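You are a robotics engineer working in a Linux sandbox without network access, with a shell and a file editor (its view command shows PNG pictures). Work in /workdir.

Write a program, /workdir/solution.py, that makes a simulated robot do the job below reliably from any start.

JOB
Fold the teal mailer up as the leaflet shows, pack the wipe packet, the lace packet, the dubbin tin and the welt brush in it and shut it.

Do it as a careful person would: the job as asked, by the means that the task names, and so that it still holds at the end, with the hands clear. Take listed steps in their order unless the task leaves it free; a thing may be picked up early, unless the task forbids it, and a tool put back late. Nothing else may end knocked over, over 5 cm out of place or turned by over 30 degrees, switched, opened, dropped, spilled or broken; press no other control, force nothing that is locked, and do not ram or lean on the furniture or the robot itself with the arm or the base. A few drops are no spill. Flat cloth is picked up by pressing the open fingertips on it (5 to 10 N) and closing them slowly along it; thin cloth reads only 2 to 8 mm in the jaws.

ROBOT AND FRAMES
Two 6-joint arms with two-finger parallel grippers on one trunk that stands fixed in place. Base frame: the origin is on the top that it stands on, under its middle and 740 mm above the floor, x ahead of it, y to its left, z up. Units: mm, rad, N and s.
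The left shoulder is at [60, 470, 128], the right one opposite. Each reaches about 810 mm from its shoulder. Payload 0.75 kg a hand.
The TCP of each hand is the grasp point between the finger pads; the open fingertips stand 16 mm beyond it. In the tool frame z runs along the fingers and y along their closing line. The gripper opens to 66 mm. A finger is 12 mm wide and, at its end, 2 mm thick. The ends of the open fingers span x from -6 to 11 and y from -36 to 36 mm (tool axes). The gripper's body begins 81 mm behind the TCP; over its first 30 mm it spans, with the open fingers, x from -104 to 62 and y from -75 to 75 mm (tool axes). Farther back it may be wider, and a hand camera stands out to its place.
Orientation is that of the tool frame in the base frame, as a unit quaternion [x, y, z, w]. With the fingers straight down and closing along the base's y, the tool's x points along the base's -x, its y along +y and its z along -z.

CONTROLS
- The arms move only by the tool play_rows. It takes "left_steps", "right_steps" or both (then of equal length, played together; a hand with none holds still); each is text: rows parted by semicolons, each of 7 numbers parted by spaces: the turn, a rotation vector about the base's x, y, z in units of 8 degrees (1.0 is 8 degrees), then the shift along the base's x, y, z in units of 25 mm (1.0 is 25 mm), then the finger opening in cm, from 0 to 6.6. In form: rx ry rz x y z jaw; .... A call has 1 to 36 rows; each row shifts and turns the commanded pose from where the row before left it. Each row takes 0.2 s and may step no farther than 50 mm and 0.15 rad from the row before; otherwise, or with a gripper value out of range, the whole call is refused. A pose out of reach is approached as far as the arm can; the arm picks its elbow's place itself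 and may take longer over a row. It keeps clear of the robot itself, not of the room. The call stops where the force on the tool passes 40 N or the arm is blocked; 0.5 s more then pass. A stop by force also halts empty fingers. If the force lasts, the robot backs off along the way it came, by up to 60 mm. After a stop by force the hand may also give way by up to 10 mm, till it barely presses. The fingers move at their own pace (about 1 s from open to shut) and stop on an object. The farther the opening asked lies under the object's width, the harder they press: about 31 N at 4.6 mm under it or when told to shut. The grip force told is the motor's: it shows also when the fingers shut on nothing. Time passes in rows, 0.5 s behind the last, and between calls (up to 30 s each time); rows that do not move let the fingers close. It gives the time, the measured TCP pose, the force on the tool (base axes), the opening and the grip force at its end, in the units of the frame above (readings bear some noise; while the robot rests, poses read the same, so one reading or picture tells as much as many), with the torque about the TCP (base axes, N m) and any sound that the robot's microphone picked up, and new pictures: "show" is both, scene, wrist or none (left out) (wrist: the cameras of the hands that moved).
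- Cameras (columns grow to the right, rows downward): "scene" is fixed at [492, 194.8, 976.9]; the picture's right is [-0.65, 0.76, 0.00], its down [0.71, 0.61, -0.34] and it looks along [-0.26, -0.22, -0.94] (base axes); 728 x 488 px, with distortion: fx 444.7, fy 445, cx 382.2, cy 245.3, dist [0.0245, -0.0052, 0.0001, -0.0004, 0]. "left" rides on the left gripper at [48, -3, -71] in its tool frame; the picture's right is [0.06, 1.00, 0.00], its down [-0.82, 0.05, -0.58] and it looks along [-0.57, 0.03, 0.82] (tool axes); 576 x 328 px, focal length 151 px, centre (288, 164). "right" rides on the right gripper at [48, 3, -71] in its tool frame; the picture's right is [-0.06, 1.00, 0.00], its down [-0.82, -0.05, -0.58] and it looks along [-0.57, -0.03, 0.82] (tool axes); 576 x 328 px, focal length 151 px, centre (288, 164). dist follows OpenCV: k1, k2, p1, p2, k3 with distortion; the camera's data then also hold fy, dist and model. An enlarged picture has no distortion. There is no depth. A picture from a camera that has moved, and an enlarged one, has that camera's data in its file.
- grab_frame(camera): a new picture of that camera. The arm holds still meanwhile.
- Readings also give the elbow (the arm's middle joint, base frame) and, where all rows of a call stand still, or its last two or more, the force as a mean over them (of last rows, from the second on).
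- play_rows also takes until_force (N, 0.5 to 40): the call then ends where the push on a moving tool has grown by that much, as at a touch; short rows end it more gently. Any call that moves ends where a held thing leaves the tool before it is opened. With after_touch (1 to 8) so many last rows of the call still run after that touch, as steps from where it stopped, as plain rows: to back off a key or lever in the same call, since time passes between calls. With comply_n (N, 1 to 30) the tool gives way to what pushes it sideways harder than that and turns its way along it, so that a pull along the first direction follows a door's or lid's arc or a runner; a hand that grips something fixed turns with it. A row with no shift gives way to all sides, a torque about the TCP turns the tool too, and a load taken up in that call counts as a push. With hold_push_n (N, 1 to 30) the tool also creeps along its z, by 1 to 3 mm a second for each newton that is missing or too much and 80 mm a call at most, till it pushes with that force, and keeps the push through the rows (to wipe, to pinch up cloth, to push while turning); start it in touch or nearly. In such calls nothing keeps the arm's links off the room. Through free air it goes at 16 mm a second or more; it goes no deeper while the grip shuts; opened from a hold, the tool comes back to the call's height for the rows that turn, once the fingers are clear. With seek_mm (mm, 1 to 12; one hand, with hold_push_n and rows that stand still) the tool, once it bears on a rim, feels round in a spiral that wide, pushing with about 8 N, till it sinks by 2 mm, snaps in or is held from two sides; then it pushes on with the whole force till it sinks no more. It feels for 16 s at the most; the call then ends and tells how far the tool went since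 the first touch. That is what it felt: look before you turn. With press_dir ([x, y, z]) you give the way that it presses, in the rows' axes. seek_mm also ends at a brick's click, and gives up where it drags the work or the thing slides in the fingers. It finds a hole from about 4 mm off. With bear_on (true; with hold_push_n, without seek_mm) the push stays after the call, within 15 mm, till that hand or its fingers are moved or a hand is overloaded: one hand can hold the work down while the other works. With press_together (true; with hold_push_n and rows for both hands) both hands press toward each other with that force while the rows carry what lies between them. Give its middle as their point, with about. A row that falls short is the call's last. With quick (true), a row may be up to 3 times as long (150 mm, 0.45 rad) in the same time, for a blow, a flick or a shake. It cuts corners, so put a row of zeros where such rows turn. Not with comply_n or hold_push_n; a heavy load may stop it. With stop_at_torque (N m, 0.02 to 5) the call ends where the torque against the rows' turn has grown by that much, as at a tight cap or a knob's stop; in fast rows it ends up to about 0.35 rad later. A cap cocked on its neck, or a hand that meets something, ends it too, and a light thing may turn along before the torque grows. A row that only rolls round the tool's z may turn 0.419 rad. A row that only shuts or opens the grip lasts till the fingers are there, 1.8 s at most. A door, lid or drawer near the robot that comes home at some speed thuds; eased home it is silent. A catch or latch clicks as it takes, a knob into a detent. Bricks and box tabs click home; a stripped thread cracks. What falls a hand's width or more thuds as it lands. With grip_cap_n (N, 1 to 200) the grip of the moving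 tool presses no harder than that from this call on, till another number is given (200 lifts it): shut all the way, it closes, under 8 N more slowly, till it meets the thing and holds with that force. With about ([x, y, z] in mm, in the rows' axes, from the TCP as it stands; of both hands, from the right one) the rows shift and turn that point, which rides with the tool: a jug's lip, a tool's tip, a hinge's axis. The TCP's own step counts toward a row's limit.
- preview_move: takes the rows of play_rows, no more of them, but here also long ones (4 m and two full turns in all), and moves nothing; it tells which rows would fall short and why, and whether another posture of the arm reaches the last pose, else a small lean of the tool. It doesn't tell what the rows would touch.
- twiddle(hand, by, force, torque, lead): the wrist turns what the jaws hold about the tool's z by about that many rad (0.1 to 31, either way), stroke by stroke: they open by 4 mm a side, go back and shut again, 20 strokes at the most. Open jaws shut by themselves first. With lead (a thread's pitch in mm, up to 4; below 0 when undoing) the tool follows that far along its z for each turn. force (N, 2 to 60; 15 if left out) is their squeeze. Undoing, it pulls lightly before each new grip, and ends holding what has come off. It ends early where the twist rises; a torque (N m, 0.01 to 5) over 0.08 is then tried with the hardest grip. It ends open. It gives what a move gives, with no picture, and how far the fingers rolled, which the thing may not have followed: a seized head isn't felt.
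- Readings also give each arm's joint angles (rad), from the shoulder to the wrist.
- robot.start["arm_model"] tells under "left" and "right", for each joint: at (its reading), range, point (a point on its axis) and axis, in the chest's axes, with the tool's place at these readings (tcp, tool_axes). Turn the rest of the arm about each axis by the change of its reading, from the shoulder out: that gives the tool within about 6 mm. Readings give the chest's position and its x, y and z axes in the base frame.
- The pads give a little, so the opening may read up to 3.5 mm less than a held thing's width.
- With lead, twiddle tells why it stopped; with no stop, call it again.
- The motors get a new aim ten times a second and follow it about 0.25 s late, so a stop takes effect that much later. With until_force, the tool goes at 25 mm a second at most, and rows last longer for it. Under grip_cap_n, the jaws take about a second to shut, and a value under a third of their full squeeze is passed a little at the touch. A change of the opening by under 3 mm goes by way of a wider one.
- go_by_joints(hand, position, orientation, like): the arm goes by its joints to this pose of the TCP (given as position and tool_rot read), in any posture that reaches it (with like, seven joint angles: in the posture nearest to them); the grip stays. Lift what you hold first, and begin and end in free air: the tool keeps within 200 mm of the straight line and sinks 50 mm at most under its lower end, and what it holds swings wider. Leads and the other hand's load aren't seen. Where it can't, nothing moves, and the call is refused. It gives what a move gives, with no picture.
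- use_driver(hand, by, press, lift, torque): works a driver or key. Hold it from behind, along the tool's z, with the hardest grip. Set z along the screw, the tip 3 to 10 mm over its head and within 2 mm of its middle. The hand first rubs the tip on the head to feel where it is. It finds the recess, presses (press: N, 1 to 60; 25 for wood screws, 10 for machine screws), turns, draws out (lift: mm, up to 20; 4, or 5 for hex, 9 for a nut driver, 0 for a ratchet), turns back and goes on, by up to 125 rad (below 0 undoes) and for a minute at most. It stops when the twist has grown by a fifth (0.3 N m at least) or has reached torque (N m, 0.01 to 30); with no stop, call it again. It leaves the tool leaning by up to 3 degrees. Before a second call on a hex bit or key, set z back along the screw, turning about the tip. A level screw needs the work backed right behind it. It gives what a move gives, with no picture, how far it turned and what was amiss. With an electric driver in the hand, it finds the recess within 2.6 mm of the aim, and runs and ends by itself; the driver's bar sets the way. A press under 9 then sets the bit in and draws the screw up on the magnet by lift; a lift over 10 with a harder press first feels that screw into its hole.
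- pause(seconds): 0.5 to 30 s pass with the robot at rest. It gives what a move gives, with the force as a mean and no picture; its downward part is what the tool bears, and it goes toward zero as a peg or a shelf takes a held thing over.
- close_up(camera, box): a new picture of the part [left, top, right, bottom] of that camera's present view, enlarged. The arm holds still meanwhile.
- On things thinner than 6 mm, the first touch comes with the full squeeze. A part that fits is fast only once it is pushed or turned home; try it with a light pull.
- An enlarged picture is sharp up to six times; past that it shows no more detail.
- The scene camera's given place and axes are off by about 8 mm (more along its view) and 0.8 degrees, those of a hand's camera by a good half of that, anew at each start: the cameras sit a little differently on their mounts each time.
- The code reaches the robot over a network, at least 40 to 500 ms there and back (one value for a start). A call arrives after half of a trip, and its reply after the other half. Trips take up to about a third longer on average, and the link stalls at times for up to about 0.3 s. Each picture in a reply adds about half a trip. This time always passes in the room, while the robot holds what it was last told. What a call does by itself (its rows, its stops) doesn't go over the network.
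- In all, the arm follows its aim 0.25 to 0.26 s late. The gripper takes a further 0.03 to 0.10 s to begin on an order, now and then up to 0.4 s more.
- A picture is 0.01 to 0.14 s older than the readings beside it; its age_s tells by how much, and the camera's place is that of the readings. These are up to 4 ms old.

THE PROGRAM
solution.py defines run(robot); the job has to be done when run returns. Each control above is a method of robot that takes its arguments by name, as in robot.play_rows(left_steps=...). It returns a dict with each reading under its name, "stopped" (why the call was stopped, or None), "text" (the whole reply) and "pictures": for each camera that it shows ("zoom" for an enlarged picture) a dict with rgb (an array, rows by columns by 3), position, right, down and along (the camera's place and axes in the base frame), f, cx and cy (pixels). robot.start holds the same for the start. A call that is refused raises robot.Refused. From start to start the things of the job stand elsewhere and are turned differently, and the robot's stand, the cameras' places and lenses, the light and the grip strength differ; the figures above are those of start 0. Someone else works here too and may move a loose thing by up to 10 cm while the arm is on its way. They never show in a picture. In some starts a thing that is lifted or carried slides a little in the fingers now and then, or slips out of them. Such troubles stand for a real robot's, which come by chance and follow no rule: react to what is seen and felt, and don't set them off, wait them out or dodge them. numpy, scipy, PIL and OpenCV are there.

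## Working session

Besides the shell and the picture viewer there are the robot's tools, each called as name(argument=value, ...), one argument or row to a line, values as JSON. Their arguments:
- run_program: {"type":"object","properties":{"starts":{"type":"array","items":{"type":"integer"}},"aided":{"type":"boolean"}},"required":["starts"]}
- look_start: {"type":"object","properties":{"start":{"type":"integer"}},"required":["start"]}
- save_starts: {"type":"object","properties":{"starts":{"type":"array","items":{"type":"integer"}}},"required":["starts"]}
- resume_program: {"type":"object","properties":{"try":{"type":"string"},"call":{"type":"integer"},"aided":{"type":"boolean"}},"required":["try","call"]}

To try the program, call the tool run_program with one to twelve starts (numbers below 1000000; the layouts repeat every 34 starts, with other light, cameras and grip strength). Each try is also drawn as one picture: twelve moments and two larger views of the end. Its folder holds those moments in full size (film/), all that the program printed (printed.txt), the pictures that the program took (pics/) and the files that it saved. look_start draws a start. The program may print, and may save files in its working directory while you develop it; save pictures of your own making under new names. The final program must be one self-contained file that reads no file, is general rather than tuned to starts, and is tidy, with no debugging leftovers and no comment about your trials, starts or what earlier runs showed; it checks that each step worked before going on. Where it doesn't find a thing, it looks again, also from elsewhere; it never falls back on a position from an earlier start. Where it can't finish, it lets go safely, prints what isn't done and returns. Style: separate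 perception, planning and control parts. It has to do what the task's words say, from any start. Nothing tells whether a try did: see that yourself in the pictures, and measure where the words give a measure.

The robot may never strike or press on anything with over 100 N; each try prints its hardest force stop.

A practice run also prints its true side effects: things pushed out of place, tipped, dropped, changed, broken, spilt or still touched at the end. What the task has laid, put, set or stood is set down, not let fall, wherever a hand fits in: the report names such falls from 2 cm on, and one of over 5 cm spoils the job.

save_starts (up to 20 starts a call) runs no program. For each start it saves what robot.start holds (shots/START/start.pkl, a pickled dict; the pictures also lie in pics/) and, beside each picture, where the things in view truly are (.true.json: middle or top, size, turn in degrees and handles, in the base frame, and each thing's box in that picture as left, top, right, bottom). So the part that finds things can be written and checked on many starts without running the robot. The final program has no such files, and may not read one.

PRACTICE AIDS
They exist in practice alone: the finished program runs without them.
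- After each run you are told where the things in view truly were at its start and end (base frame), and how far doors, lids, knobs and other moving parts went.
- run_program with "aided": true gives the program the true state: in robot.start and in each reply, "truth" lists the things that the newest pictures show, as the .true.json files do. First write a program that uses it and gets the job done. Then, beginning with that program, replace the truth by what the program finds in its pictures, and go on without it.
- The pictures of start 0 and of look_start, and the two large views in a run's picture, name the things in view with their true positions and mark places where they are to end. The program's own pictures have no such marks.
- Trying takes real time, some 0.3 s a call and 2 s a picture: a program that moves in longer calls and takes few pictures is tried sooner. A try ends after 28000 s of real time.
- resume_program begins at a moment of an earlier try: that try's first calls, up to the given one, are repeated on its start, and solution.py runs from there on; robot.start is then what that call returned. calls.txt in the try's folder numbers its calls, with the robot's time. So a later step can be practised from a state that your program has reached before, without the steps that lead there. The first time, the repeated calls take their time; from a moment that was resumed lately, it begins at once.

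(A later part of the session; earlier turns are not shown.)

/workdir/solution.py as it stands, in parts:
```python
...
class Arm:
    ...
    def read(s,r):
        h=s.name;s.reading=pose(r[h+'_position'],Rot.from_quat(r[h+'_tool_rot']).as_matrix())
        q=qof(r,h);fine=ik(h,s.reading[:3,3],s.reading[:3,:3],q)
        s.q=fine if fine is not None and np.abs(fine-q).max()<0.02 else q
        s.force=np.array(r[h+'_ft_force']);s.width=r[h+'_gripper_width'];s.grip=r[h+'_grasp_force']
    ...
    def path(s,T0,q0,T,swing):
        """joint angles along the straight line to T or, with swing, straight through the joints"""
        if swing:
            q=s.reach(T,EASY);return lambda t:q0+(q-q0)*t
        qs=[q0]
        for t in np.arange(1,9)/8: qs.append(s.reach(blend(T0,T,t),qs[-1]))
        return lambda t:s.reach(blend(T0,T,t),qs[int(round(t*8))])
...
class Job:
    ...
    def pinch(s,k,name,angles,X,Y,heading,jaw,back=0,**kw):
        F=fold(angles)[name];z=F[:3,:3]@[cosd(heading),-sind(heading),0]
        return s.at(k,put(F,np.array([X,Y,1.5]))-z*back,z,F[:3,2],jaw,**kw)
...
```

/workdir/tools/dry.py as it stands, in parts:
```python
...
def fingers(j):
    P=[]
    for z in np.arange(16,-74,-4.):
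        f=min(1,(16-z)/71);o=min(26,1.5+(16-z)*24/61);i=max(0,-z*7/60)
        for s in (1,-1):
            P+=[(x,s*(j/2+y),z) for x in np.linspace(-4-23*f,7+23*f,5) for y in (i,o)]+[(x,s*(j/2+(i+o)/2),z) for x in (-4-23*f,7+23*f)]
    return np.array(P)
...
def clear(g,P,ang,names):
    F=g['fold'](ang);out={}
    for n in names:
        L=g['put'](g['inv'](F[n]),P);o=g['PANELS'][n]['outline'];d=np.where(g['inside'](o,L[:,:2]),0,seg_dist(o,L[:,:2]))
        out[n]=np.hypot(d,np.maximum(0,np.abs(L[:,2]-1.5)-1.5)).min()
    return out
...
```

```bash
cd /workdir && cat ctl.py dev.py e.py
```

```text
HANDS=('left','right')
TIP=16.0
PLAY=np.array([3.5,10.5,8.5,4,4.5,3])/1000
STIFF=np.array([45,265,227,25,70,10.])
EASY=np.array([.9,.3,1.2,0,1.6,0])
class Stuck(Exception): pass
def unit(v):
    v=np.asarray(v,float); return v/np.linalg.norm(v)
def frame(z,y):
    z=unit(z); y=np.asarray(y,float); y=unit(y-z*(y@z)); return np.c_[np.cross(y,z),y,z]
def inv(T): return pose(-T[:3,:3].T@T[:3,3],T[:3,:3].T)
def rotvec(R): return Rot.from_matrix(R).as_rotvec()
def blend(A,B,t): return pose(A[:3,3]+(B[:3,3]-A[:3,3])*t,Rot.from_rotvec(rotvec(B[:3,:3]@A[:3,:3].T)*t).as_matrix()@A[:3,:3])
CAL_SIGMA=np.array([.008,.01,.01,.03,.03,.03, 2,2,2,.01,.01,.01, 4,4,5,.008,.008,.008])
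class Arm:
    def __init__(s,name,reply):
        s.name=name;s.cal=np.zeros(18);s.trim=np.zeros(6);s.lead=np.zeros(6)
        s.read(reply);s.resync();s.jaw=min(s.width,66)
        s.mount=inv(s.reading)@View(reply['pictures'][name]).T
    def read(s,r):
        h=s.name;s.reading=pose(r[h+'_position'],Rot.from_quat(r[h+'_tool_rot']).as_matrix())
        q=qof(r,h);fine=ik(h,s.reading[:3,3],s.reading[:3,:3],q)
        s.q=fine if fine is not None and np.abs(fine-q).max()<0.02 else q
        s.force=np.array(r[h+'_ft_force']);s.width=r[h+'_gripper_width'];s.grip=r[h+'_grasp_force']
    def base(s,cal):
        sh=pose([60,470*SIDE[s.name],0],np.eye(3));return sh@twist(cal[6:12])@inv(sh)
    def true(s,q=None,cal=None):
        cal=s.cal if cal is None else cal
        return s.base(cal)@pose(*fk(s.name,(s.q if q is None else q)+cal[:6]))
    def camera(s,q=None,cal=None):
        cal=s.cal if cal is None else cal
        return s.true(q,cal)@s.mount@twist(cal[12:])
    def joints(s,T,near):
        T=inv(s.base(s.cal))@T;q=ik(s.name,T[:3,3],T[:3,:3],near)
        return None if q is None else q-s.cal[:6]
    def tip(s): return put(s.true(),np.array([0,0,TIP]))
    def miss(s):
        tips=np.array([[0,s.jaw/2,TIP],[0,-s.jaw/2,TIP]]);return np.linalg.norm(put(s.true(),tips)-put(s.goal,tips),axis=1).max()
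    def resync(s):
        s.cmd=s.reading.copy();s.aim=s.q.copy();s.sent=s.q.copy();s.loaded=s.q.copy();s.goal=s.true();s.lead=np.zeros(6);s.push=np.zeros(4)
    def reach(s,T,near):
        q=s.joints(T,near)
        if q is None or (q<QLO+0.02).any() or (q>QHI-0.02).any(): raise Stuck(f'the {s.name} hand cannot reach {np.round(T[:3,3])} {q}')
        return q
    def path(s,T0,q0,T,swing):
        """joint angles along the straight line to T or, with swing, straight through the joints"""
        if swing:
            q=s.reach(T,EASY);return lambda t:q0+(q-q0)*t
        qs=[q0]
        for t in np.arange(1,9)/8: qs.append(s.reach(blend(T0,T,t),qs[-1]))
        return lambda t:s.reach(blend(T0,T,t),qs[int(round(t*8))])
    def row(s,q,push,jaw):
        """the row that takes the soft joints to q while the fingertips exert the force push"""
        p,R,pts,ax=chain(s.name,q)
        loaded=q+np.cross(ax,p+R[:,2]*TIP+R[:,1]*push[3]-pts)@push[:3]/1000/STIFF
        reach=lambda c:-np.cross(ax,c)[:,2]
        sag=reach(pts[3]-pts)*[0,22,27,0,0,0]/1e6+reach(pts[2]-pts)*[0,28,0,0,0,0]/1e6+reach(R[:,2])*[0,3,4,9,2,0]/1e3
        s.lead=np.clip(s.lead+(loaded-s.loaded)/0.0015,-1,1);s.sent=loaded-sag+s.trim+s.lead*PLAY;C=pose(*fk(s.name,s.sent))
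        s.jaw,s.goal,s.aim,s.loaded,s.push=jaw,s.true(q),q,loaded,push
        return C
    def step(s,C):
        return np.r_[np.degrees(rotvec(C[:3,:3]@s.cmd[:3,:3].T))/8,(C[:3,3]-s.cmd[:3,3])/25]
class Rig:
    def __init__(s,robot):
        s.r=robot;s.last=robot.start;s.arm={h:Arm(h,s.last) for h in HANDS};s.log=[]
    def took(s,r):
        s.last=r
        for a in s.arm.values(): a.read(r)
        return r
    def anchor(s,h,T,like=None):
        a=s.arm[h];q=a.joints(T,a.q if like is None else like);a.cmd=pose(*fk(h,q));q0=a.q
        s.took(s.r.go_by_joints(hand=h,position=[float(v) for v in a.cmd[:3,3]],orientation=[float(v) for v in Rot.from_matrix(a.cmd[:3,:3]).as_quat()],like=[float(v) for v in np.insert(q,2,0)]))
        a.lead=np.sign(q-q0);a.aim=q;a.loaded=q;a.sent=q;a.goal=T
    def move(s,speed=150,turn=0.65,hold=0,**kw):
        """each hand: a Way or a list of them; the lists are played in step"""
        way={h:kw.pop(h) for h in HANDS if h in kw}
        way={h:w if isinstance(w,list) else [w] for h,w in way.items()}
        at={h:(s.arm[h].goal,s.arm[h].push,s.arm[h].jaw,s.arm[h].aim) for h in way};rows={h:[] for h in way}
        for i in range(max(map(len,way.values()))):
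            paths={};n=1
            for h,ws in way.items():
                if ws[min(i,len(ws)-1)].swing: s.arm[h].trim=s.arm[h].trim*0.4
                w=ws[min(i,len(ws)-1)];a=s.arm[h];T0,F0,j0,q0=at[h];T=T0 if w.pose is None else w.pose
                paths[h]=path=a.path(T0,q0,T,w.swing);j=j0 if w.jaw is None else w.jaw
                P=[pose(*fk(h,path(t))) for t in np.linspace(0,1,9)]
                far=max(np.linalg.norm(A[:3,3]-B[:3,3]) for A,B in zip(P,P[1:]))*8;wide=max(np.linalg.norm(rotvec(A[:3,:3]@B[:3,:3].T)) for A,B in zip(P,P[1:]))*8
                n=max(n,w.rows,int(np.ceil(max(far/(w.speed or speed),wide/turn)/0.2-1e-6)))
                paths[h]=(path,F0,j0,np.asarray(w.push,float),j,w.rows);at[h]=(T,np.asarray(w.push,float),j,path(1))
            for h,(path,F0,j0,F,j,slow) in paths.items():
                rows[h]+=[(path(t),F0+(F-F0)*t,j0+(j-j0)*t if slow else j) for t in np.arange(1,n+1)/n]
        for h in way: rows[h]+=[rows[h][-1]]*hold
        return s.play(rows,**kw)
    def play(s,rows,show='none',**kw):
        text={h:[] for h in rows}
        for row in zip(*rows.values()):
            steps={}
            for h,r in zip(rows,row): a=s.arm[h];C=a.row(*r);steps[h]=a.step(C);a.cmd=C
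            parts=int(max(max(np.linalg.norm(d[:3])/1.05,np.linalg.norm(d[3:])/1.95) for d in steps.values()))+1
            for h,d in steps.items(): text[h]+=[' '.join('%.4f'%v for v in [*d/parts,s.arm[h].jaw/10])]*parts
        n=len(text[h])
        for i in range(0,n,36):
            args={h+'_steps':';'.join(t[i:i+36]) for h,t in text.items()}
            r=s.took(s.r.play_rows(**args,**kw,show=show if i+36>=n else 'none'))
            short=[k+': '+str(r[k]) for k in r if 'out of reach' in k]
            if r['stopped'] or short:
                print('  !!',r['stopped'],short)
                for a in s.arm.values():
                    if a.name in rows or r['stopped']: a.resync()
                return False
        for h in rows:
            a=s.arm[h];s.log.append((h,0,a.q,a.sent,a.lead,a.trim,a.force,r[h+'_torque']))
        return True
    def settle(s,*hands,within=0.7):
        """in free air: work the joints through their friction until the fingertips stand where they should"""
        for _ in range(4):
            off=[s.arm[h] for h in hands if s.arm[h].miss()>within]
            if not off: return
            for a in off:
                e=a.aim-a.q;far=np.abs(e)>0.0007;along=a.lead*np.sign(e)>0.9
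                a.trim=a.trim+np.clip(e,-.015,.015)*far*np.where(along,1,.3);a.lead=np.where(far,np.sign(e),a.lead)
            s.play({a.name:[(a.aim,a.push,a.jaw)] for a in off})
class Way:
    def __init__(s,pose=None,jaw=None,speed=None,push=(0,0,0,0),swing=False,rows=0):
        s.pose,s.jaw,s.speed,s.push,s.swing,s.rows=pose,jaw,speed,push,swing,rows
def tool(tip,z,y,finger=0.0):
    """tool pose that puts the point `finger` mm along y from the middle of the fingertips at `tip`"""
    R=frame(z,y);return pose(np.asarray(tip,float)-R@[0,finger,TIP],R)
def solve(res,sigma,x=None,rounds=3):
    x=np.zeros(len(sigma)) if x is None else x
    for it in range(rounds):
        r=res(x);J=np.array([(res(x+e*1e-2)-r)/1e-2 for e in np.diag(sigma)]).T;dx=np.zeros(len(x))
        for k in range(6):
            w=1/(1+((r+J@dx)/2.5)**2) if k else np.ones(len(r))
            dx=-np.linalg.solve(J.T@(J*w[:,None])+np.eye(len(x)),J.T@(w*r)+x/sigma)
        x=x+dx*sigma
    return x
def planar(x): return pose([x[0],x[1],0],rz(x[2]))
LOOKS=[((0,150),(0,-.3),0),((60,170),(.3,-.9),60),((-60,130),(-.2,-.7),-70),((-40,170),(0,-1.2),-120),((40,130),(.1,-.2),100),((0,170),(0,-1.1),170),((-90,140),(0,-.4),30),((70,140),(.5,-.4),-40)]
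def calibrate(rig,M):
    obs=[]
    for (x,y),(dx,dy),roll in LOOKS:
        way={}
        for h,a in rig.arm.items():
            sd=SIDE[h];p=np.array([np.clip(M[0,3],200,300)+x,sd*y+0.5*M[1,3],110])
            way[h]=Way(tool(p,[dx,sd*dy,-1],[0,1,0])@pose([0,0,0],rz(sd*np.radians(roll-40))),66,swing=True)
        try: rig.move(**way,speed=200,turn=0.68,show='wrist')
        except Stuck as e: print(e);continue
        for h,pic in rig.last['pictures'].items():
            a=rig.arm[h];v=View(pic);T=inv(M)@a.true();K=a.mount@twist(a.cal[12:])
            x,i=fit([v],lambda x:([T@twist(x)@K],{}),[12,12,12,.08,.08,.08],reaches=(30,30,25,18,12,8,5,3,2,1.5))
            print(h,i['n'],round(i['rms'],2),x[:3],np.degrees(x[3:]))
            if i['n']>60: obs.append((h,a.q,T@twist(x)@K,K,np.linalg.inv(np.linalg.cholesky(i['cov']+np.diag([.3,.3,.3,.002,.002,.002])**2))))
    def res(x):
        Mi=inv(M@planar(x[36:]));out=[]
        for h,q,C,K,W in obs:
            D=K@inv(C)@Mi@rig.arm[h].camera(q,x[:18] if h=='left' else x[18:36])@inv(K);out.append(W@np.r_[D[:3,3],rotvec(D[:3,:3])])
        return np.concatenate(out)
    x=solve(res,np.r_[CAL_SIGMA,CAL_SIGMA,10,10,.02])
    print('cal rms',res(x).std(),x[36:]*[1,1,57])
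    for h,c in zip(HANDS,(x[:18],x[18:36])):
        a=rig.arm[h];a.cal=c;a.goal=a.true(a.aim);print(h,c/CAL_SIGMA)
    return M@planar(x[36:])
import pickle,os,time
np.set_printoptions(precision=1,suppress=True,linewidth=200)
def true_M(r):
    m=[t for t in r['truth'] if t['name']=='teal mailer'][0];return planar([*m['centre'][:2],np.radians(m['yaw']-90)])
def vs(v,d=1): return '('+' '.join('%.*f'%(d,x) for x in v)+')'
def true_angles(r):
    A={}
    for t in r.get('truth',[]):
        if 'now' in t:
            n=t['name'][12:];sd='+' if 'right' in n else '-' if 'left' in n else ''
            n=n.replace('right ','').replace('left ','').replace(' wall','').replace('wall ','').replace('lid w','w').replace(' flap','')
            A[n+sd]=t['now']
    return A
def tell(rig,M=None,msg="",hands=HANDS,watch=None):
    T={t['name']:t for t in rig.last.get('truth',[])};m=T.get('teal mailer')
    if MUTE: TOLD.update(true_angles(rig.last));return
    s=f"{msg} #{rig.r._n-1}"
    for h in hands:
        a=rig.arm[h];Mi=inv(M) if M is not None else np.eye(4)
        s+=f" {h[0]}{vs(put(Mi,a.tip()),0)} e{vs(Mi[:3,:3]@(a.true()[:3,3]-a.goal[:3,3]),0)} F{vs(Mi[:3,:3]@a.force,0)} w{a.width:.0f}"
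    if m: s+=f" | {vs(m['centre'],0)} {m['yaw']:.0f} {m['tilt']} "
    A=true_angles(rig.last);ch={n:v for n,v in A.items() if abs(v-TOLD.get(n,0))>0.9};TOLD.update(ch)
    s+=' '.join(f"{n.replace('front ','f').replace('back ','b')}={v:.0f}" for n,v in sorted(ch.items()))
    for key in rig.last:
        if 'sound' in key or 'hear' in key: s+=f' {key}:{rig.last[key]}'
    print(s,*[l for l in rig.last.get('text','').splitlines() if 'click' in l or 'sound' in l or 'thud' in l])
def save(name,rig,*extra):
    pickle.dump(({h:a.__dict__ for h,a in rig.arm.items()},extra,rig.log),open(name+'.pkl','wb'))
    print('SAVED',name,'at call',rig.r._n-1,'t',rig.last['time_s'])
def restore(path,robot):
    arms,extra,log=pickle.load(open(path,'rb'));rig=Rig.__new__(Rig);rig.r=robot;rig.last=robot.start;rig.log=[];rig.arm={}
    for h,d in arms.items(): a=Arm.__new__(Arm);a.__dict__.update(d);rig.arm[h]=a;a.__dict__.setdefault('push',np.zeros(4));a.__dict__.setdefault('trim',np.zeros(6));a.__dict__.setdefault('loaded',a.aim)
    return rig,*extra
def quiet(run):
    def wrapped(robot):
        import builtins,traceback
        f=open('log.txt','w');p=builtins.print
        builtins.print=lambda *a,**k:p(*a,file=f,flush=True)
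        try: run(robot)
        except Exception: f.write("\n".join(l[:150] for l in traceback.format_exc().splitlines()[-7:] if "^^" not in l and "~~" not in l))
        builtins.print=p;f.close()
    wrapped.inner=run;return wrapped
def locate(rig,M,SC,half=270):
    v0=View(pickle.load(open('/workdir/shots/23/start.pkl','rb'))['pictures']['scene'])
    u,d=v0.project(put(M,np.array([-40,0,20])),SC);r=half*v0.f/d
    v=View(rig.r.close_up(camera='scene',box=[int(max(0,u[0]-r)),int(max(0,u[1]-r*.8)),int(min(728,u[0]+r)),int(min(488,u[1]+r*.8))])['pictures']['zoom'])
    C=SC@inv(v0.T)@v.T;A=ANG;A.update(true_angles(rig.last))
    x,i=fit([v],lambda x:([inv(M@planar(x))@C],A),[8,8,.05],reaches=(12,8,5,3,2,1.5))
    M=M@planar(x)
    if not MUTE: print('  at',vs(M[:2,3]),'%.1f'%np.degrees(rotvec(M[:3,:3])[2]),i['n'])
    return M
ANG={};TOLD={};MUTE=[]
def need(name,lo,hi=999):
    if not globals().get("DRY") and not lo<=TOLD.get(name,0)<=hi: raise Stuck((name,TOLD.get(name,0)))
@quiet
def run(robot):
    rig,M,SC=restore('/workdir/runs/049_start23/g.pkl',robot);J=Job(rig,M);s=J
    J.M=planar([260,1,0.007]);J.M[2,3]=40;B=[1,-1]
    for st in (0,9):
        def W(k,w,lid=0,jaw=2,back=0,**kw): return s.pinch(k,'wing+',{'back':84,'wing+':w,'lid':lid},-120.4-77,87.6+29,32-st*k,jaw,back,**kw)
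        s.go(B,lambda k:W(k,60,swing=True),settle=True)
        for a in (72,78,84,88,91,94,97,100):
            s.go(B,lambda k:W(k,a),hold=1);tell(rig,J.M,f'{st} {a}')
            if max(x.miss() for x in rig.arm.values())>9: break
        if not globals().get('DRY'): rig.r.close_up(camera='scene',box=[330,130,560,330])
        s.go(B,lambda k:W(k,60))
```

```bash
cd /workdir && cat kin.py model.py
```

```text
import numpy as np
from scipy.spatial.transform import Rotation as Rot
SIDE={'left':1.0,'right':-1.0}
def rx(a): c,s=np.cos(a),np.sin(a); return np.array([[1,0,0],[0,c,-s],[0,s,c]])
def ry(a): c,s=np.cos(a),np.sin(a); return np.array([[c,0,s],[0,1,0],[-s,0,c]])
def rz(a): c,s=np.cos(a),np.sin(a); return np.array([[c,-s,0],[s,c,0],[0,0,1]])
UPPER,FORE,HAND,BEND=305.85,300.0,199.7,1.3748
FLANGE=np.array([[0,0,1.],[0,1,0],[-1,0,0]])
QLO=np.array([-3.054,-1.815,0.035,-3.054,-1.832,-3.054]);QHI=np.array([3.054,1.221,3.106,3.054,2.199,3.054])
def chain(h,q):
    m=-SIDE[h]
    sh=np.array([60,470*SIDE[h],128.])
    R0=rz(m*q[0]); el=sh+R0@ry(q[1]-BEND)[:,0]*UPPER
    R2=R0@ry(q[1]+q[2]-np.pi/2); wr=el+R2[:,0]*FORE
    R3=R2@rx(m*q[3]); R4=R3@ry(q[4]); R=R4@rx(m*q[5])@FLANGE
    pts=np.array([sh,sh,el,wr,wr,wr]); ax=np.array([[0,0,m],R0[:,1],R0[:,1],m*R2[:,0],R3[:,1],m*R4[:,0]])
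    return wr+R[:,2]*HAND,R,pts,ax
def fk(h,q): return chain(h,q)[:2]
def jac(h,q):
    p,R,pts,ax=chain(h,q); return np.r_[np.cross(ax,p-pts).T,ax.T]
def ik(h,p,R,near):
    m=-SIDE[h]
    w=p-R[:,2]*HAND-np.array([60,470*SIDE[h],128.])
    d=np.linalg.norm(w)
    if d>UPPER+FORE-0.5: return None
    q0=m*np.arctan2(w[1],w[0]); e=np.arctan2(w[2],np.hypot(w[0],w[1]))
    a=np.arccos((UPPER**2+d*d-FORE**2)/(2*UPPER*d)); b=np.arccos((FORE**2+d*d-UPPER**2)/(2*FORE*d))
    q1=BEND-(e+a); q2=np.pi/2-q1-(e-b)
    W=(rz(m*q0)@ry(q1+q2-np.pi/2)).T@R@FLANGE.T
    best=None
    for s in (1,-1):
        q4=s*np.arccos(np.clip(W[0,0],-1,1)); q3=np.arctan2(s*W[1,0],-s*W[2,0]); q5=np.arctan2(s*W[0,1],s*W[0,2])
        q=np.array([q0,q1,q2,m*q3,q4,m*q5])
        q[[3,5]]+=2*np.pi*np.round((near-q)[[3,5]]/(2*np.pi))
        if best is None or np.abs(q-near).sum()<np.abs(best-near).sum(): best=q
    return best
def qof(r,h): return np.delete(np.array(r[h+'_joint angles'],float),2)
import numpy as np, cv2
from scipy.spatial.transform import Rotation as Rot
CARD=3.0
def _panels():
    P={}
    def add(name,parent,pivot,axis,outline): P[name]=dict(parent=parent,pivot=np.array([*pivot,CARD/2]),axis=np.array([*axis,0.]),outline=np.array(outline,float))
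    notch=[(119.7-11*np.sin(a),11*np.cos(a)) for a in np.linspace(0,np.pi,7)]
    add('floor',None,(0,0),(1,0),[(59,-98.2),(59,98.2),(-59,98.2),(-59,-98.2)])
    add('front','floor',(59,0),(0,-1),[(59,-95),(59,95),(119.7,95)]+notch+[(119.7,-95)])
    add('back','floor',(-59,0),(0,1),[(-59,-95),(-59,95),(-120.4,95),(-120.4,-95)])
    add('lid','back',(-120.4,0),(0,1),[(-120.4,-87.6),(-120.4,87.6),(-235,87.6),(-235,-87.6)])
    add('tuck','lid',(-235,0),(0,1),[(-235,-82.3),(-235,82.3),(-268,82.3),(-279,79.4),(-287,71.3),(-290,60.3),(-290,-60.3),(-287,-71.3),(-279,-79.4),(-268,-82.3)])
    for s,t in ((1,'+'),(-1,'-')):
        def side(name,parent,y,outline): add(name+t,parent,(0,s*y),(s,0),[(a,s*b) for a,b in outline])
        ear=[(62.5,95),(118.2,95),(116,124.8),(101.9,149.4),(66.5,149.4),(62.5,145.4)]
        side('front ear','front',95,ear)
        side('back ear','back',95,[(-a,b) for a,b in ear])
        side('outer','floor',98.2,[(-59,98.2),(59,98.2),(60.4,104),(60.4,159.4),(-60.4,159.4),(-60.4,104)])
        side('top','outer'+t,159.4,[(-56.4,159.4),(56.4,159.4),(56.4,166.1),(-56.4,166.1)])
        side('inner','top'+t,166.1,[(-56.4,166.1),(56.4,166.1),(53.3,224.4),(42,224.4),(40,226),(22,226),(20,224.4),(-20,224.4),(-22,226),(-40,226),(-42,224.4),(-53.3,224.4)])
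        side('wing','lid',87.6,[(-123.3,87.6),(-228,87.6),(-210,138.6),(-171.3,138.6),(-149,125.5),(-135,113),(-126,100)])
    return P
PANELS=_panels()
SLOTS=[np.array([(a*18.7,b*89.2),(a*43.4,b*89.2),(a*43.4,b*93.9),(a*18.7,b*93.9)]) for a in (1,-1) for b in (1,-1)]
def fold(angles):
    """4x4 placement of each panel in the mailer's frame, for crease angles in degrees"""
    F={}
    for n,p in PANELS.items():
        T=np.eye(4)
        if p['parent']:
            a=np.radians(angles.get(n,0.));k=p['axis'];K=np.array([[0,0,k[1]],[0,0,-k[0]],[-k[1],k[0],0]])
            T[:3,:3]+=np.sin(a)*K+(1-np.cos(a))*K@K;T[:3,3]=p['pivot']-T[:3,:3]@p['pivot'];T=F[p['parent']]@T
        F[n]=T
    return F
def inside(poly,xy):
    a,b=poly[:,None],np.roll(poly,-1,0)[:,None];x,y=xy[:,0],xy[:,1]
    dy=b[...,1]-a[...,1]
    cross=((a[...,1]>y)!=(b[...,1]>y))&(x<a[...,0]+(y-a[...,1])*(b[...,0]-a[...,0])/np.where(dy==0,1,dy))
    return cross.sum(0)%2==1
NAMES=list(PANELS)
def _samples(step=4.0):
    S=[]
    for k,(n,p) in enumerate(PANELS.items()):
        for poly,hole in [(p['outline'],False)]+[(s,True) for s in SLOTS if n=='floor']:
            for a,b in zip(poly,np.roll(poly,-1,0)):
                L=np.linalg.norm(b-a);t=(b-a)/L;m=max(1,int(L/step))
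                if L<3: continue
                nrm=np.array([-t[1],t[0]])
                if inside(poly,((a+b)/2+0.2*nrm)[None])[0]!=hole: nrm=-nrm
                for f in (np.arange(m)+.5)/m:
                    x=a+(b-a)*f
                    gap=[d for d in (0.3,5) if any(inside(o['outline'],(x+d*nrm)[None])[0] for o in PANELS.values())] if not hole else [5]
                    S.append([k,*x,*t,*nrm,0.3 in gap,len(gap)>0])
    return np.array(S,float)
SAMPLES=_samples()
class View:
    def __init__(s,pic):
        s.rgb=pic['rgb'];s.f=pic['f'];s.fy=pic.get('fy',pic['f']);s.c=np.array([pic['cx'],pic['cy']]);s.dist=pic.get('dist')
        s.T=np.eye(4);s.T[:3,:3]=Rot.from_matrix(np.c_[pic['right'],pic['down'],pic['along']]).as_matrix();s.T[:3,3]=pic['position']
        im=cv2.GaussianBlur(s.rgb.astype(np.float32),(0,0),0.8)
        s.im=im; s.teal=(im[...,1]-im[...,0])/(im[...,1]+im[...,0]+20)
    def project(s,P,T):
        d=(P-T[:3,3])@T[:3,:3];xy=d[...,:2]/np.maximum(d[...,2:],1e-3)
        if s.dist is not None:
            r2=np.minimum((xy**2).sum(-1,keepdims=True),3);xy=xy*(1+s.dist[0]*r2+s.dist[1]*r2*r2)
        return xy*[s.f,s.fy]+s.c-0.5,d[...,2]
def pose(p,R):
    T=np.eye(4);T[:3,:3]=R;T[:3,3]=p;return T
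def twist(x): return pose(x[:3],Rot.from_rotvec(x[3:6]).as_matrix())
def put(T,P): return P@T[:3,:3].T+T[:3,3]
def edge_points(F,eye,angles):
    """visible outline samples (indices), and the side of the card that faces the eye"""
    k=SAMPLES[:,0].astype(int);FF=np.array([F[n] for n in NAMES])
    loc=np.einsum('kji,kj->ki',FF[:,:3,:3],eye-FF[:,:3,3])
    z=np.where(loc[:,2]>CARD/2,CARD,0.)[k]
    P=place(FF,np.arange(len(k)),z)
    ray=P-eye;ray/=np.linalg.norm(ray,axis=1)[:,None]
    ok=(np.abs((FF[k,:3,2]*ray).sum(1))>0.15)&(SAMPLES[:,7]==0)
    for j,n in enumerate(NAMES):
        L=(P-FF[j,:3,3])@FF[j,:3,:3];a,b=L[:,2]-CARD/2,loc[j,2]-CARD/2
        m=ok&(k!=j)&(a*b<0)&(np.abs(a)>1)
        if m.any():
            t=(a[m]/(a[m]-b))[:,None];ok[np.flatnonzero(m)[inside(PANELS[n]['outline'],(L[m]*(1-t)+loc[j]*t)[:,:2])]]=False
    return np.flatnonzero(ok),z[ok]
def place(FF,idx,z,off=0):
    S=SAMPLES[idx];k=S[:,0].astype(int)
    return np.einsum('nij,nj->ni',FF[k,:3],np.c_[S[:,1:3]+off,z,np.ones(len(k))])
def find_edges(v,C,F,angles,reach):
    """C: camera in the mailer's frame; reach in mm"""
    idx,z=edge_points(F,C[:3,3],angles);FF=np.array([F[n] for n in NAMES]);S=SAMPLES[idx]
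    u,d=v.project(place(FF,idx,z),C);t=v.project(place(FF,idx,z,S[:,3:5]),C)[0]-u;o=v.project(place(FF,idx,z,S[:,5:7]),C)[0]-u
    n=np.c_[-t[:,1],t[:,0]];n/=np.linalg.norm(n,axis=1)[:,None]+1e-9;n*=np.sign((n*o).sum(1))[:,None]
    H,W=v.teal.shape
    ok=(d>20)&(u[:,0]>3)&(u[:,0]<W-4)&(u[:,1]>3)&(u[:,1]<H-4)
    if reach>2.6: ok&=S[:,8]==0
    idx,z,u,n,d=idx[ok],z[ok],u[ok],n[ok],d[ok]
    if not len(idx): return idx,z,u,n,d
    r=np.clip(reach*v.f/d,2.5,70);m=int(r.max())+3;ss=np.arange(-m,m+1)
    X=(u[:,None]+n[:,None]*ss[None,:,None]).astype(np.float32)
    pr=cv2.remap(v.im,X[...,0],X[...,1],cv2.INTER_LINEAR,borderMode=cv2.BORDER_REPLICATE)
    te=(pr[...,1]-pr[...,0])/(pr[...,1]+pr[...,0]+20);lin=pr[...,1]-pr[...,0]
    g=np.zeros_like(te);g[:,1:-1]=lin[:,:-2]-lin[:,2:]
    good=np.zeros(te.shape,bool);good[:,2:-2]=(te[:,:-4]>0.13)&(te[:,4:]<te[:,:-4]-0.12)&(g[:,2:-2]>=g[:,1:-3])&(g[:,2:-2]>=g[:,3:-1])&(g[:,2:-2]>4)
    # the table, or the card's brown cut, must lie beyond the edge
    beyond=np.minimum.reduce([np.roll(te,-j,1) for j in (2,3,4)]) if m>6 else np.roll(te,-2,1)
    good&=(beyond<(-0.035 if reach>2.6 else 0.1))&(np.abs(ss)<=r[:,None])
    sc=np.where(good,np.sqrt(np.abs(g))*(1.5-np.abs(ss)/r[:,None]),0);j=sc.argmax(1);i=np.arange(len(j));ok=sc[i,j]>0
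    j=np.clip(j,1,2*m-1);a,b,c=g[i,j-1],g[i,j],g[i,j+1];sub=np.clip((a-c)/np.minimum(2*(a-2*b+c),-1e-6),-.5,.5)
    hit=u+n*(ss[j]+sub)[:,None]
    return idx[ok],z[ok],hit[ok],n[ok],d[ok]
def fit(views,state,sigma,reaches=(25,18,12,8,5,3,2,1.5),x0=None):
    """state(x) -> (camera poses in the mailer's frame, crease angles); x has a zero-mean prior of width sigma"""
    sigma=np.asarray(sigma,float);x=np.zeros(len(sigma)) if x0 is None else x0.copy()
    for reach in reaches:
        Cs,ang=state(x);F=fold(ang);M=[find_edges(v,C,F,ang,reach) for v,C in zip(views,Cs)]
        def res(x):
            Cs,ang=state(x);F=fold(ang);FF=np.array([F[n] for n in NAMES])
            return np.concatenate([((v.project(place(FF,idx,z),C)[0]-hit)*n).sum(1)*d/v.f for v,C,(idx,z,hit,n,d) in zip(views,Cs,M)])
        r=res(x);J=np.array([(res(x+e*1e-2)-r)/1e-2 for e in np.diag(sigma)]).T.reshape(len(r),len(x))
        sc=reach/5;dx=np.zeros(len(x))
        for it in range(6):
            e=r+J@dx;w=1/(1+(e/(sc*(3 if it<2 else 1)))**2)/max(sc,0.5)**2/4
            A=J.T@(J*w[:,None])+np.eye(len(x));dx=-np.linalg.solve(A,J.T@(w*r)+x/sigma)
        x=x+dx*sigma
    e=r+J@dx
    return x,dict(n=int((np.abs(e)<0.7).sum()),rms=float(np.median(np.abs(e))) if len(e) else 9,cov=np.linalg.inv(A)*np.outer(sigma,sigma),M=M)
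def draw(v,C,ang,M=None,k=1):
    im=cv2.resize(np.ascontiguousarray(v.rgb[:,:,::-1]),None,fx=k,fy=k,interpolation=cv2.INTER_CUBIC);F=fold(ang);idx,z=edge_points(F,C[:3,3],ang)
    u,d=v.project(place(np.array([F[n] for n in NAMES]),idx,z),C)
    for p in u[(d>10)&(np.abs(u).max(1)<5000)]: cv2.circle(im,tuple(np.int32((p+.5)*k)),1,(0,255,255),-1)
    if M is not None:
        for p in M[2]: cv2.circle(im,tuple(np.int32((p+.5)*k)),1,(255,0,255),-1)
    return im
```

```bash
cd /workdir
ls runs | tail -8; cat runs/049_start23/log.txt | tail -30; echo; cat runs/050_start23/log.txt; cat tools/dry.py; cat build.py; ls runs/049_start23 runs/049_start23/film
```

```text
044_start23
045_start23
046_start23
047_start23
048_start23
049_start23
050_start23
051_start23
 #0 l(263 321 160) e(2 -1 -0) F(3 -2 1) w66 r(271 -199 159) e(1 -1 -1) F(3 4 1) w66 | (236 60 2) 91 0 fear+=90 fear-=90 inner+=98 inner-=108 outer+=90 outer-=90 top+=81 top-=70
light #7 r(11 -93 29) e(0 2 7) F(1 -1 9) w9 | (236 62 2) 91 0 back=84 bear-=90 front=86 inner-=100 top-=80
slid #8 r(8 -96 14) e(-2 -0 -5) F(2 4 10) w9 | (235 60 2) 90 0  heard:click, click heard: click, click
seated #10 r(10 -93 91) e(0 2 1) F(0 1 -2) w26 | (235 60 2) 90 0 inner-=99
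carried #20 l(30 95 31) e(-0 -0 1) F(0 2 20) w8 r(107 -200 160) e(-2 -1 0) F(0 0 -0) w66 | (160 1 2) 91 0 bear+=90
  at (160.7 1.0) 0.4 129
SAVED t at call 21 t 579.8
held #27 r(-82 -62 202) e(-0 1 1) F(1 -1 0) w2 | (160 1 2) 91 0 
tuck #28 r(-59 -61 200) e(6 2 3) F(-0 -1 0) w2 | (160 1 2) 90 0 lid=4 tuck=31
tuck #29 r(-46 -60 187) e(9 2 3) F(1 1 1) w2 | (159 1 2) 90 0 lid=6 tuck=70
tuck #30 r(-44 -61 169) e(12 2 2) F(-0 0 0) w2 | (159 1 2) 90 0 tuck=110
off #33 r(-24 -106 221) e(4 3 7) F(1 2 -1) w30 | (160 1 2) 91 0 top+=82 tuck=56
end #36 l(30 238 161) e(-0 -2 1) F(1 -3 0) w66 r(27 -238 160) e(-3 2 -0) F(1 0 -2) w66 | (160 1 2) 91 0 
  at (156.7 0.9) 0.8 25
SAVED g at call 37 t 616.5
held #43 l(-75 115 144) e(-0 -1 2) F(1 -4 1) w2 r(-72 -121 132) e(2 1 -0) F(-1 -1 0) w2 | (158 2 2) 92 0 lid=0
wings #44 l(-60 111 145) e(0 -1 2) F(-1 6 5) w2 r(-54 -116 134) e(1 1 0) F(-1 -3 0) w2 | (158 2 2) 92 0 wing+=31 wing-=31
wings #45 l(-49 99 146) e(0 -1 1) F(-1 3 4) w2 r(-41 -102 136) e(2 0 0) F(-1 -5 -1) w2 | (159 2 2) 92 1 wing+=64 wing-=62
wings #46 l(-26 84 156) e(21 -0 11) F(7 11 11) w4 r(-56 -84 136) e(-16 1 -0) F(-10 -9 -2) w2 | (176 -16 20) 79 13 lid=8 wing+=68 wing-=111
lid #47 l(-1 88 140) e(25 3 3) F(6 8 6) w4 r(-36 -82 129) e(-14 3 2) F(-8 -8 3) w2 | (178 -16 13) 78 11 lid=21
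lid #48 l(16 87 131) e(24 3 6) F(8 4 14) w4 r(-11 -83 119) e(-5 2 6) F(-7 -10 9) w2 | (175 -9 5) 81 4 lid=28 top+=87 tuck=54 wing+=71 wing-=107
lid #49 l(25 85 123) e(19 1 16) F(9 1 24) w4 r(-0 -83 112) e(-4 2 15) F(-6 -11 22) w2 | (172 -7 2) 82 0 lid=32 top+=92 wing+=75
open #51 l(7 87 116) e(1 -1 9) F(1 0 2) w16 r(8 -84 106) e(4 3 10) F(0 -0 0) w16 | (171 -5 2) 85 0 inner+=86 top+=93 wing+=73 wing-=92
off #52 l(41 124 166) e(-0 -0 -1) F(3 -2 1) w16 r(51 -137 141) e(3 3 2) F(2 2 -1) w16 | (178 -29 2) 79 0 wing+=42 wing-=61
end #53 l(60 240 160) e(0 -0 0) F(2 -2 0) w66 r(58 -240 159) e(-1 0 -1) F(2 2 1) w66 | (178 -29 2) 79 0 
  at (148.5 -6.4) 0.2 5
SAVED h at call 54 t 654.7

 #0 l(189 239 161) e(-0 -2 1) F(1 -3 0) w66 r(189 -237 160) e(-3 2 -0) F(0 0 -2) w66 | (160 1 2) 91 0 fear+=90 fear-=90 inner+=98 inner-=99 outer+=90 outer-=90 top+=82 top-=80
held #6 l(-71 115 139) e(2 -1 0) F(-0 0 2) w2 r(-73 -117 141) e(0 -0 2) F(1 1 1) w2 | (162 0 2) 90 0 bear+=90 bear-=90 tuck=56
wings #7 l(-44 82 142) e(1 -1 -0) F(-1 1 0) w2 r(-63 -113 142) e(-2 0 2) F(1 5 4) w2 | (161 1 2) 90 0 tuck=47 wing+=97 wing-=25
wings #8 l(-52 107 141) e(-0 0 -0) F(1 -5 2) w2 r(-44 -82 144) e(1 1 2) F(-0 -1 2) w2 | (161 3 2) 91 0 wing+=48 wing-=96
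wings #9 l(-52 107 141) e(-0 0 -0) F(1 -5 1) w2 r(-52 -105 143) e(-0 1 1) F(1 6 2) w2 | (161 3 2) 91 0 wing-=48
ready #16 l(-55 120 139) e(-0 -0 1) F(1 0 -1) w0 r(-53 -107 143) e(-2 -1 1) F(1 3 2) w2 | (155 5 3) 94 1 wing-=46
in #17 l(-42 87 138) e(-5 -1 -1) F(-1 4 -1) w0 r(-43 -85 144) e(2 -0 2) F(-0 -4 5) w2 | (177 -9 4) 81 1 lid=1 tuck=43 wing+=53 wing-=104
lid #18 l(-23 86 129) e(-5 -2 -1) F(0 -1 2) w0 r(-22 -85 136) e(3 -0 2) F(-1 -3 10) w2 | (178 -10 2) 80 0 lid=16 wing+=50
lid #19 l(-7 87 114) e(-5 -1 -1) F(-1 3 1) w0 r(-6 -87 125) e(1 -2 4) F(-2 -8 15) w2 | (178 -10 2) 80 0 inner+=89 lid=28 top+=91 tuck=44 wing+=49 wing-=106
lid #20 l(-1 86 111) e(-10 -2 13) F(-8 25 25) w0 r(0 -86 119) e(-5 -1 15) F(-7 -13 26) w2 | (178 -10 2) 80 0 lid=33 top+=96 wing+=48 wing-=109
open #22 l(7 123 96) e(-2 2 -1) F(1 -2 0) w0 r(6 -88 112) e(0 -0 8) F(0 -0 1) w16 | (182 5 2) 82 0 inner+=84 top+=95 wing-=62
off #23 l(7 124 96) e(-2 3 -2) F(1 -2 -0) w0 r(45 -130 157) e(-0 -0 -1) F(4 2 -1) w16 | (182 5 2) 82 0 lid=15
look #25 | (185 3 2) 81 0 
SAVED h at call 25 t 677.7
ready #30 l(-64 29 88) e(-1 -1 2) F(-1 3 -0) w0 r(-29 -24 203) e(-0 0 1) F(1 5 2) w0 | (153 -76 2) 88 0 back=85 front=86 tuck=57 wing+=52
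pin #31 l(-63 37 69) e(0 6 -10) F(1 -0 5) w0 r(-28 -25 203) e(0 0 2) F(1 3 0) w0 | (154 -77 2) 87 0 lid=18 tuck=66 wing+=50
tuck #32 l(-64 38 66) e(0 7 -12) F(1 -1 6) w0 r(-16 -25 174) e(-0 -0 -2) F(1 1 3) w0 | (154 -77 2) 87 0 tuck=83
tuck #33 l(-64 38 66) e(-1 7 -13) F(0 -1 3) w0 r(-25 -26 160) e(-7 -1 -6) F(2 -0 5) w0 | (153 -78 2) 87 1 lid=19 tuck=103
tuck #34 l(-57 37 60) e(-3 6 -13) F(-1 0 1) w0 r(10 -24 90) e(-33 2 -5) F(1 0 1) w0 | (151 -80 2) 88 0 lid=16 tuck=58
tuck #35 l(-56 37 57) e(-3 7 -13) F(-1 1 2) w0 r(23 -22 70) e(-29 4 -3) F(-2 -3 1) w0 | (152 -81 2) 87 0 lid=17
free #36 l(-56 38 56) e(-3 7 -14) F(-1 -0 2) w0 r(83 -23 84) e(3 2 2) F(-2 -3 1) w0 | (152 -81 2) 87 0 
pin off #38 l(21 241 161) e(1 1 1) F(2 -3 0) w66 r(83 -22 84) e(4 3 2) F(-2 -3 -0) w0 | (152 -87 2) 87 0 lid=14
pressed #39 l(20 243 161) e(-0 3 1) F(1 -2 -0) w66 r(31 -8 57) e(-3 -2 -6) F(-1 4 14) w40 | (151 -87 2) 87 0 lid=20 tuck=113
up #40 l(20 243 161) e(-0 3 1) F(2 -1 0) w66 r(35 -5 131) e(1 0 -3) F(-0 -0 -2) w40 | (152 -85 2) 90 0 lid=15 tuck=63
look #42 | (152 -85 2) 90 0 inner-=97 top-=82 wing-=59
look #44 | (152 -85 2) 90 0 
"""dry run: a kinematic stand-in for the robot, reports reach and clearances"""
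import sys,pickle; sys.path.insert(0,'/workdir')
import numpy as np
from scipy.spatial import cKDTree
def box(x,y,z,st=6):
    g=np.stack(np.meshgrid(*[np.linspace(a,b,max(2,int((b-a)/st)+1)) for a,b in (x,y,z)],indexing='ij'),-1)
    m=np.ones(g.shape[:3],bool);m[1:-1,1:-1,1:-1]=False;return g[m]
BODY=np.r_[box((-22,22),(-76,76),(-103,-73)),box((40,60),(-9,9),(-95,-75)),box((-110,-60),(-24,24),(-140,-95)),box((-60,50),(-20,20),(-130,-90)),box((-25,25),(-32,32),(-200,-103))]
def fingers(j):
    P=[]
    for z in np.arange(16,-74,-4.):
        f=min(1,(16-z)/71);o=min(26,1.5+(16-z)*24/61);i=max(0,-z*7/60)
        for s in (1,-1):
            P+=[(x,s*(j/2+y),z) for x in np.linspace(-4-23*f,7+23*f,5) for y in (i,o)]+[(x,s*(j/2+(i+o)/2),z) for x in (-4-23*f,7+23*f)]
    return np.array(P)
def seg_dist(poly,xy):
    a,b=poly[:,None],np.roll(poly,-1,0)[:,None];d=b-a;t=np.clip(((xy-a)*d).sum(-1)/(d*d).sum(-1),0,1)
    return np.linalg.norm(xy-a-t[...,None]*d,axis=-1).min(0)
def clear(g,P,ang,names):
    F=g['fold'](ang);out={}
    for n in names:
        L=g['put'](g['inv'](F[n]),P);o=g['PANELS'][n]['outline'];d=np.where(g['inside'](o,L[:,:2]),0,seg_dist(o,L[:,:2]))
        out[n]=np.hypot(d,np.maximum(0,np.abs(L[:,2]-1.5)-1.5)).min()
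    return out
class Fake:
    def __init__(s,g,arms):
        s.g=g;s._n=1;s.t=0;s.T={h:d['cmd'].copy() for h,d in arms.items()};s.q={h:d['q'] for h,d in arms.items()};s.j={h:d['jaw'] for h,d in arms.items()};s.rig=None;s.start=s.reply();s.trace=[]
    def reply(s):
        from scipy.spatial.transform import Rotation as Rot
        r=dict(time_s=s.t,stopped=None,text='',pictures={})
        for h,T in s.T.items():
            q=s.q[h] if s.rig is None else s.rig.arm[h].aim;p,R=s.g['fk'](h,q)
            r.update({h+'_position':p,h+'_tool_rot':Rot.from_matrix(R).as_quat(),h+'_joint angles':np.insert(q,2,0),h+'_ft_force':[0,0,0],h+'_torque':[0,0,0],h+'_gripper_width':round(s.j[h],1),h+'_grasp_force':0})
        return r
    def close_up(s,**k): s._n+=1
    def grab_frame(s,**k): s._n+=1
    def pause(s,seconds): s._n+=1;s.t+=seconds;return s.reply()
    def play_rows(s,show=None,**kw):
        from scipy.spatial.transform import Rotation as Rot
        s._n+=1;rows={h:np.array([r.split() for r in kw[h+'_steps'].split(';')],float) for h in s.T if h+'_steps' in kw}
        for k in range(len(next(iter(rows.values())))):
            for h,R in rows.items():
                r=R[k];assert np.linalg.norm(r[:3])*8<8.59 and np.linalg.norm(r[3:6])<=2,('row too long',r)
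                s.T[h][:3,:3]=Rot.from_rotvec(np.radians(r[:3]*8)).as_matrix()@s.T[h][:3,:3];s.T[h][:3,3]+=r[3:6]*25;s.j[h]=r[6]*10
                s.q[h]=s.g['ik'](h,s.T[h][:3,3],s.T[h][:3,:3],s.q[h])
            s.t+=.2
        while any(s.aims.values()): s.trace.append(tuple({h:v[i] for h,v in d.items()} for d in [{h:s.aims[h].pop(0) if s.aims[h] else (s.rig.arm[h].aim,s.rig.arm[h].jaw) for h in s.T}] for i in (0,1)))
        s.t+=.8;return s.reply()
def main(path):
    g={};exec(open('/workdir/solution.py').read(),g)
    fake=Fake(g,pickle.load(open(path,'rb'))[0]);last=[None]
    def tell(rig,M=None,msg='',hands=None,watch=None):
        if not fake.trace: return
        gap=1e3;low={h:1e3 for h in fake.T};mast=1e3;w={};Q={h:[] for h in fake.T}
        for q,j in fake.trace:
            P={};B={}
            for h in q:
                T=rig.arm[h].true(q[h]);B[h]=g['put'](T,BODY);Fi=fingers(j[h]);P[h]=np.r_[B[h],g['put'](T,Fi)];Q[h].append(q[h])
                low[h]=min(low[h],B[h][:,2].min(),g['put'](T,Fi[Fi[:,2]<-30])[:,2].min());mast=min(mast,np.hypot(*P[h][:,:2].T).min())
                if watch:
                    for n,d in clear(g,g['put'](g['inv'](M),P[h]),*watch).items(): w[h[0]+':'+n]=min(w.get(h[0]+':'+n,1e3),d)
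            gap=min(gap,cKDTree(P['left']).query(P['right'][::2])[0].min())
        print(f"{msg} t={fake.t:.0f} gap {gap:.0f} low {low['left']:.0f} {low['right']:.0f} mast {mast:.0f}",*[f"{h[0]} q4 {np.min(Q[h],0)[4]:.1f}..{np.max(Q[h],0)[4]:.1f} q3,5={Q[h][-1][3]:.1f},{Q[h][-1][5]:.1f}" for h in Q],{k:round(v) for k,v in w.items() if v<15} or '')
        fake.trace=[]
    fake.aims={h:[] for h in fake.T};row=g['Arm'].row;rest=g['restore']
    def row2(a,q,*r): fake.aims[a.name].append((q,r[1]));return row(a,q,*r)
    def rest2(*a): out=rest(*a);fake.rig=out[0];return out
    g['Arm'].row=row2;g['restore']=rest2
    g['tell']=tell;g['locate']=lambda rig,M,*a,**k:M;g['save']=lambda *a:None;g['DRY']=True
    g['run'].inner(fake)
if __name__=='__main__': main(sys.argv[1])
import sys
open('solution.py','w').write('\n'.join(open(f).read() for f in sys.argv[1:]))
runs/049_start23:
calls.txt
film
film.png
g.pkl
h.pkl
log.txt
pics
printed.txt
solution.py
t.pkl

runs/049_start23/film:
00_542s.png
01_542s.png
02_572s.png
03_572s.png
04_572s.png
05_604s.png
06_604s.png
07_637s.png
08_637s.png
09_637s.png
10_656s.png
11_656s.png
```

View /workdir/start0/pics/000_scene.png

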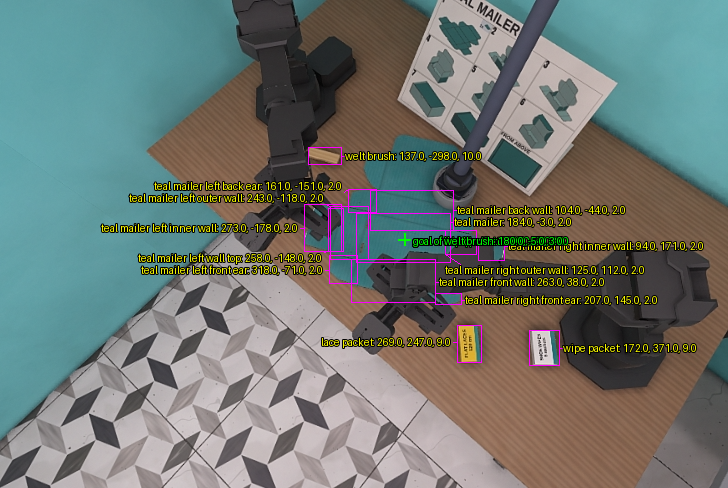

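```bash
cd /workdir && cat > /tmp/c.py <<'EOF'
import sys;sys.path.insert(0,'/workdir/tools');import dry,numpy as np
g={};exec(open('/workdir/solution.py').read(),g)
J=g['Job'](None,np.eye(4))
for gam,d,w in ((32,77,29),(38,74,33),(42,74,33),(42,70,33),(46,76,33),(42,66,36)):
  for tk in (56,45):
    out=[]
    for lid in (0,45,55):
        A={'back':84,'front':86,'wing+':92,'lid':lid,'tuck':tk,'outer+':90,'top+':85,'inner+':95,'front ear+':90}
        W=J.pinch(1,'wing+',A,-120.4-d,87.6+w,gam,2)
        P=g['put'](W.pose,np.r_[dry.BODY,dry.fingers(2)])
        c=dry.clear(g,P,A,['tuck','top+','front'])
        out.append('lid%d '%lid+' '.join('%s %.0f'%kv for kv in c.items())+' low %.0f'%P[:,2].min())
    print(gam,d,w,tk,' | '.join(out))
EOF
python3 /tmp/c.py
```

```text
32 77 29 56 lid0 tuck 0 top+ 74 front 125 low 139 | lid45 tuck 0 top+ 33 front 36 low 77 | lid55 tuck 0 top+ 13 front 14 low 46
32 77 29 45 lid0 tuck 3 top+ 74 front 125 low 139 | lid45 tuck 3 top+ 33 front 36 low 77 | lid55 tuck 3 top+ 13 front 14 low 46
38 74 33 56 lid0 tuck 7 top+ 71 front 118 low 136 | lid45 tuck 7 top+ 23 front 25 low 61 | lid55 tuck 7 top+ 3 front 3 low 31
38 74 33 45 lid0 tuck 16 top+ 71 front 118 low 136 | lid45 tuck 16 top+ 23 front 25 low 61 | lid55 tuck 16 top+ 3 front 3 low 31
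42 74 33 56 lid0 tuck 12 top+ 71 front 116 low 135 | lid45 tuck 12 top+ 20 front 21 low 54 | lid55 tuck 12 top+ 0 front 0 low 24
42 74 33 45 lid0 tuck 21 top+ 71 front 116 low 135 | lid45 tuck 21 top+ 20 front 21 low 54 | lid55 tuck 21 top+ 0 front 0 low 24
42 70 33 56 lid0 tuck 13 top+ 67 front 112 low 132 | lid45 tuck 13 top+ 16 front 18 low 51 | lid55 tuck 13 top+ 0 front 0 low 21
42 70 33 45 lid0 tuck 23 top+ 67 front 112 low 132 | lid45 tuck 23 top+ 16 front 18 low 51 | lid55 tuck 23 top+ 0 front 0 low 21
46 76 33 56 lid0 tuck 16 top+ 72 front 111 low 137 | lid45 tuck 16 top+ 18 front 19 low 49 | lid55 tuck 16 top+ 0 front 0 low 18
46 76 33 45 lid0 tuck 25 top+ 72 front 111 low 137 | lid45 tuck 25 top+ 18 front 19 low 49 | lid55 tuck 25 top+ 0 front 0 low 18
42 66 36 56 lid0 tuck 18 top+ 63 front 107 low 128 | lid45 tuck 18 top+ 11 front 13 low 46 | lid55 tuck 18 top+ 0 front 0 low 17
42 66 36 45 lid0 tuck 28 top+ 63 front 107 low 128 | lid45 tuck 28 top+ 11 front 13 low 46 | lid55 tuck 28 top+ 0 front 0 low 17
```

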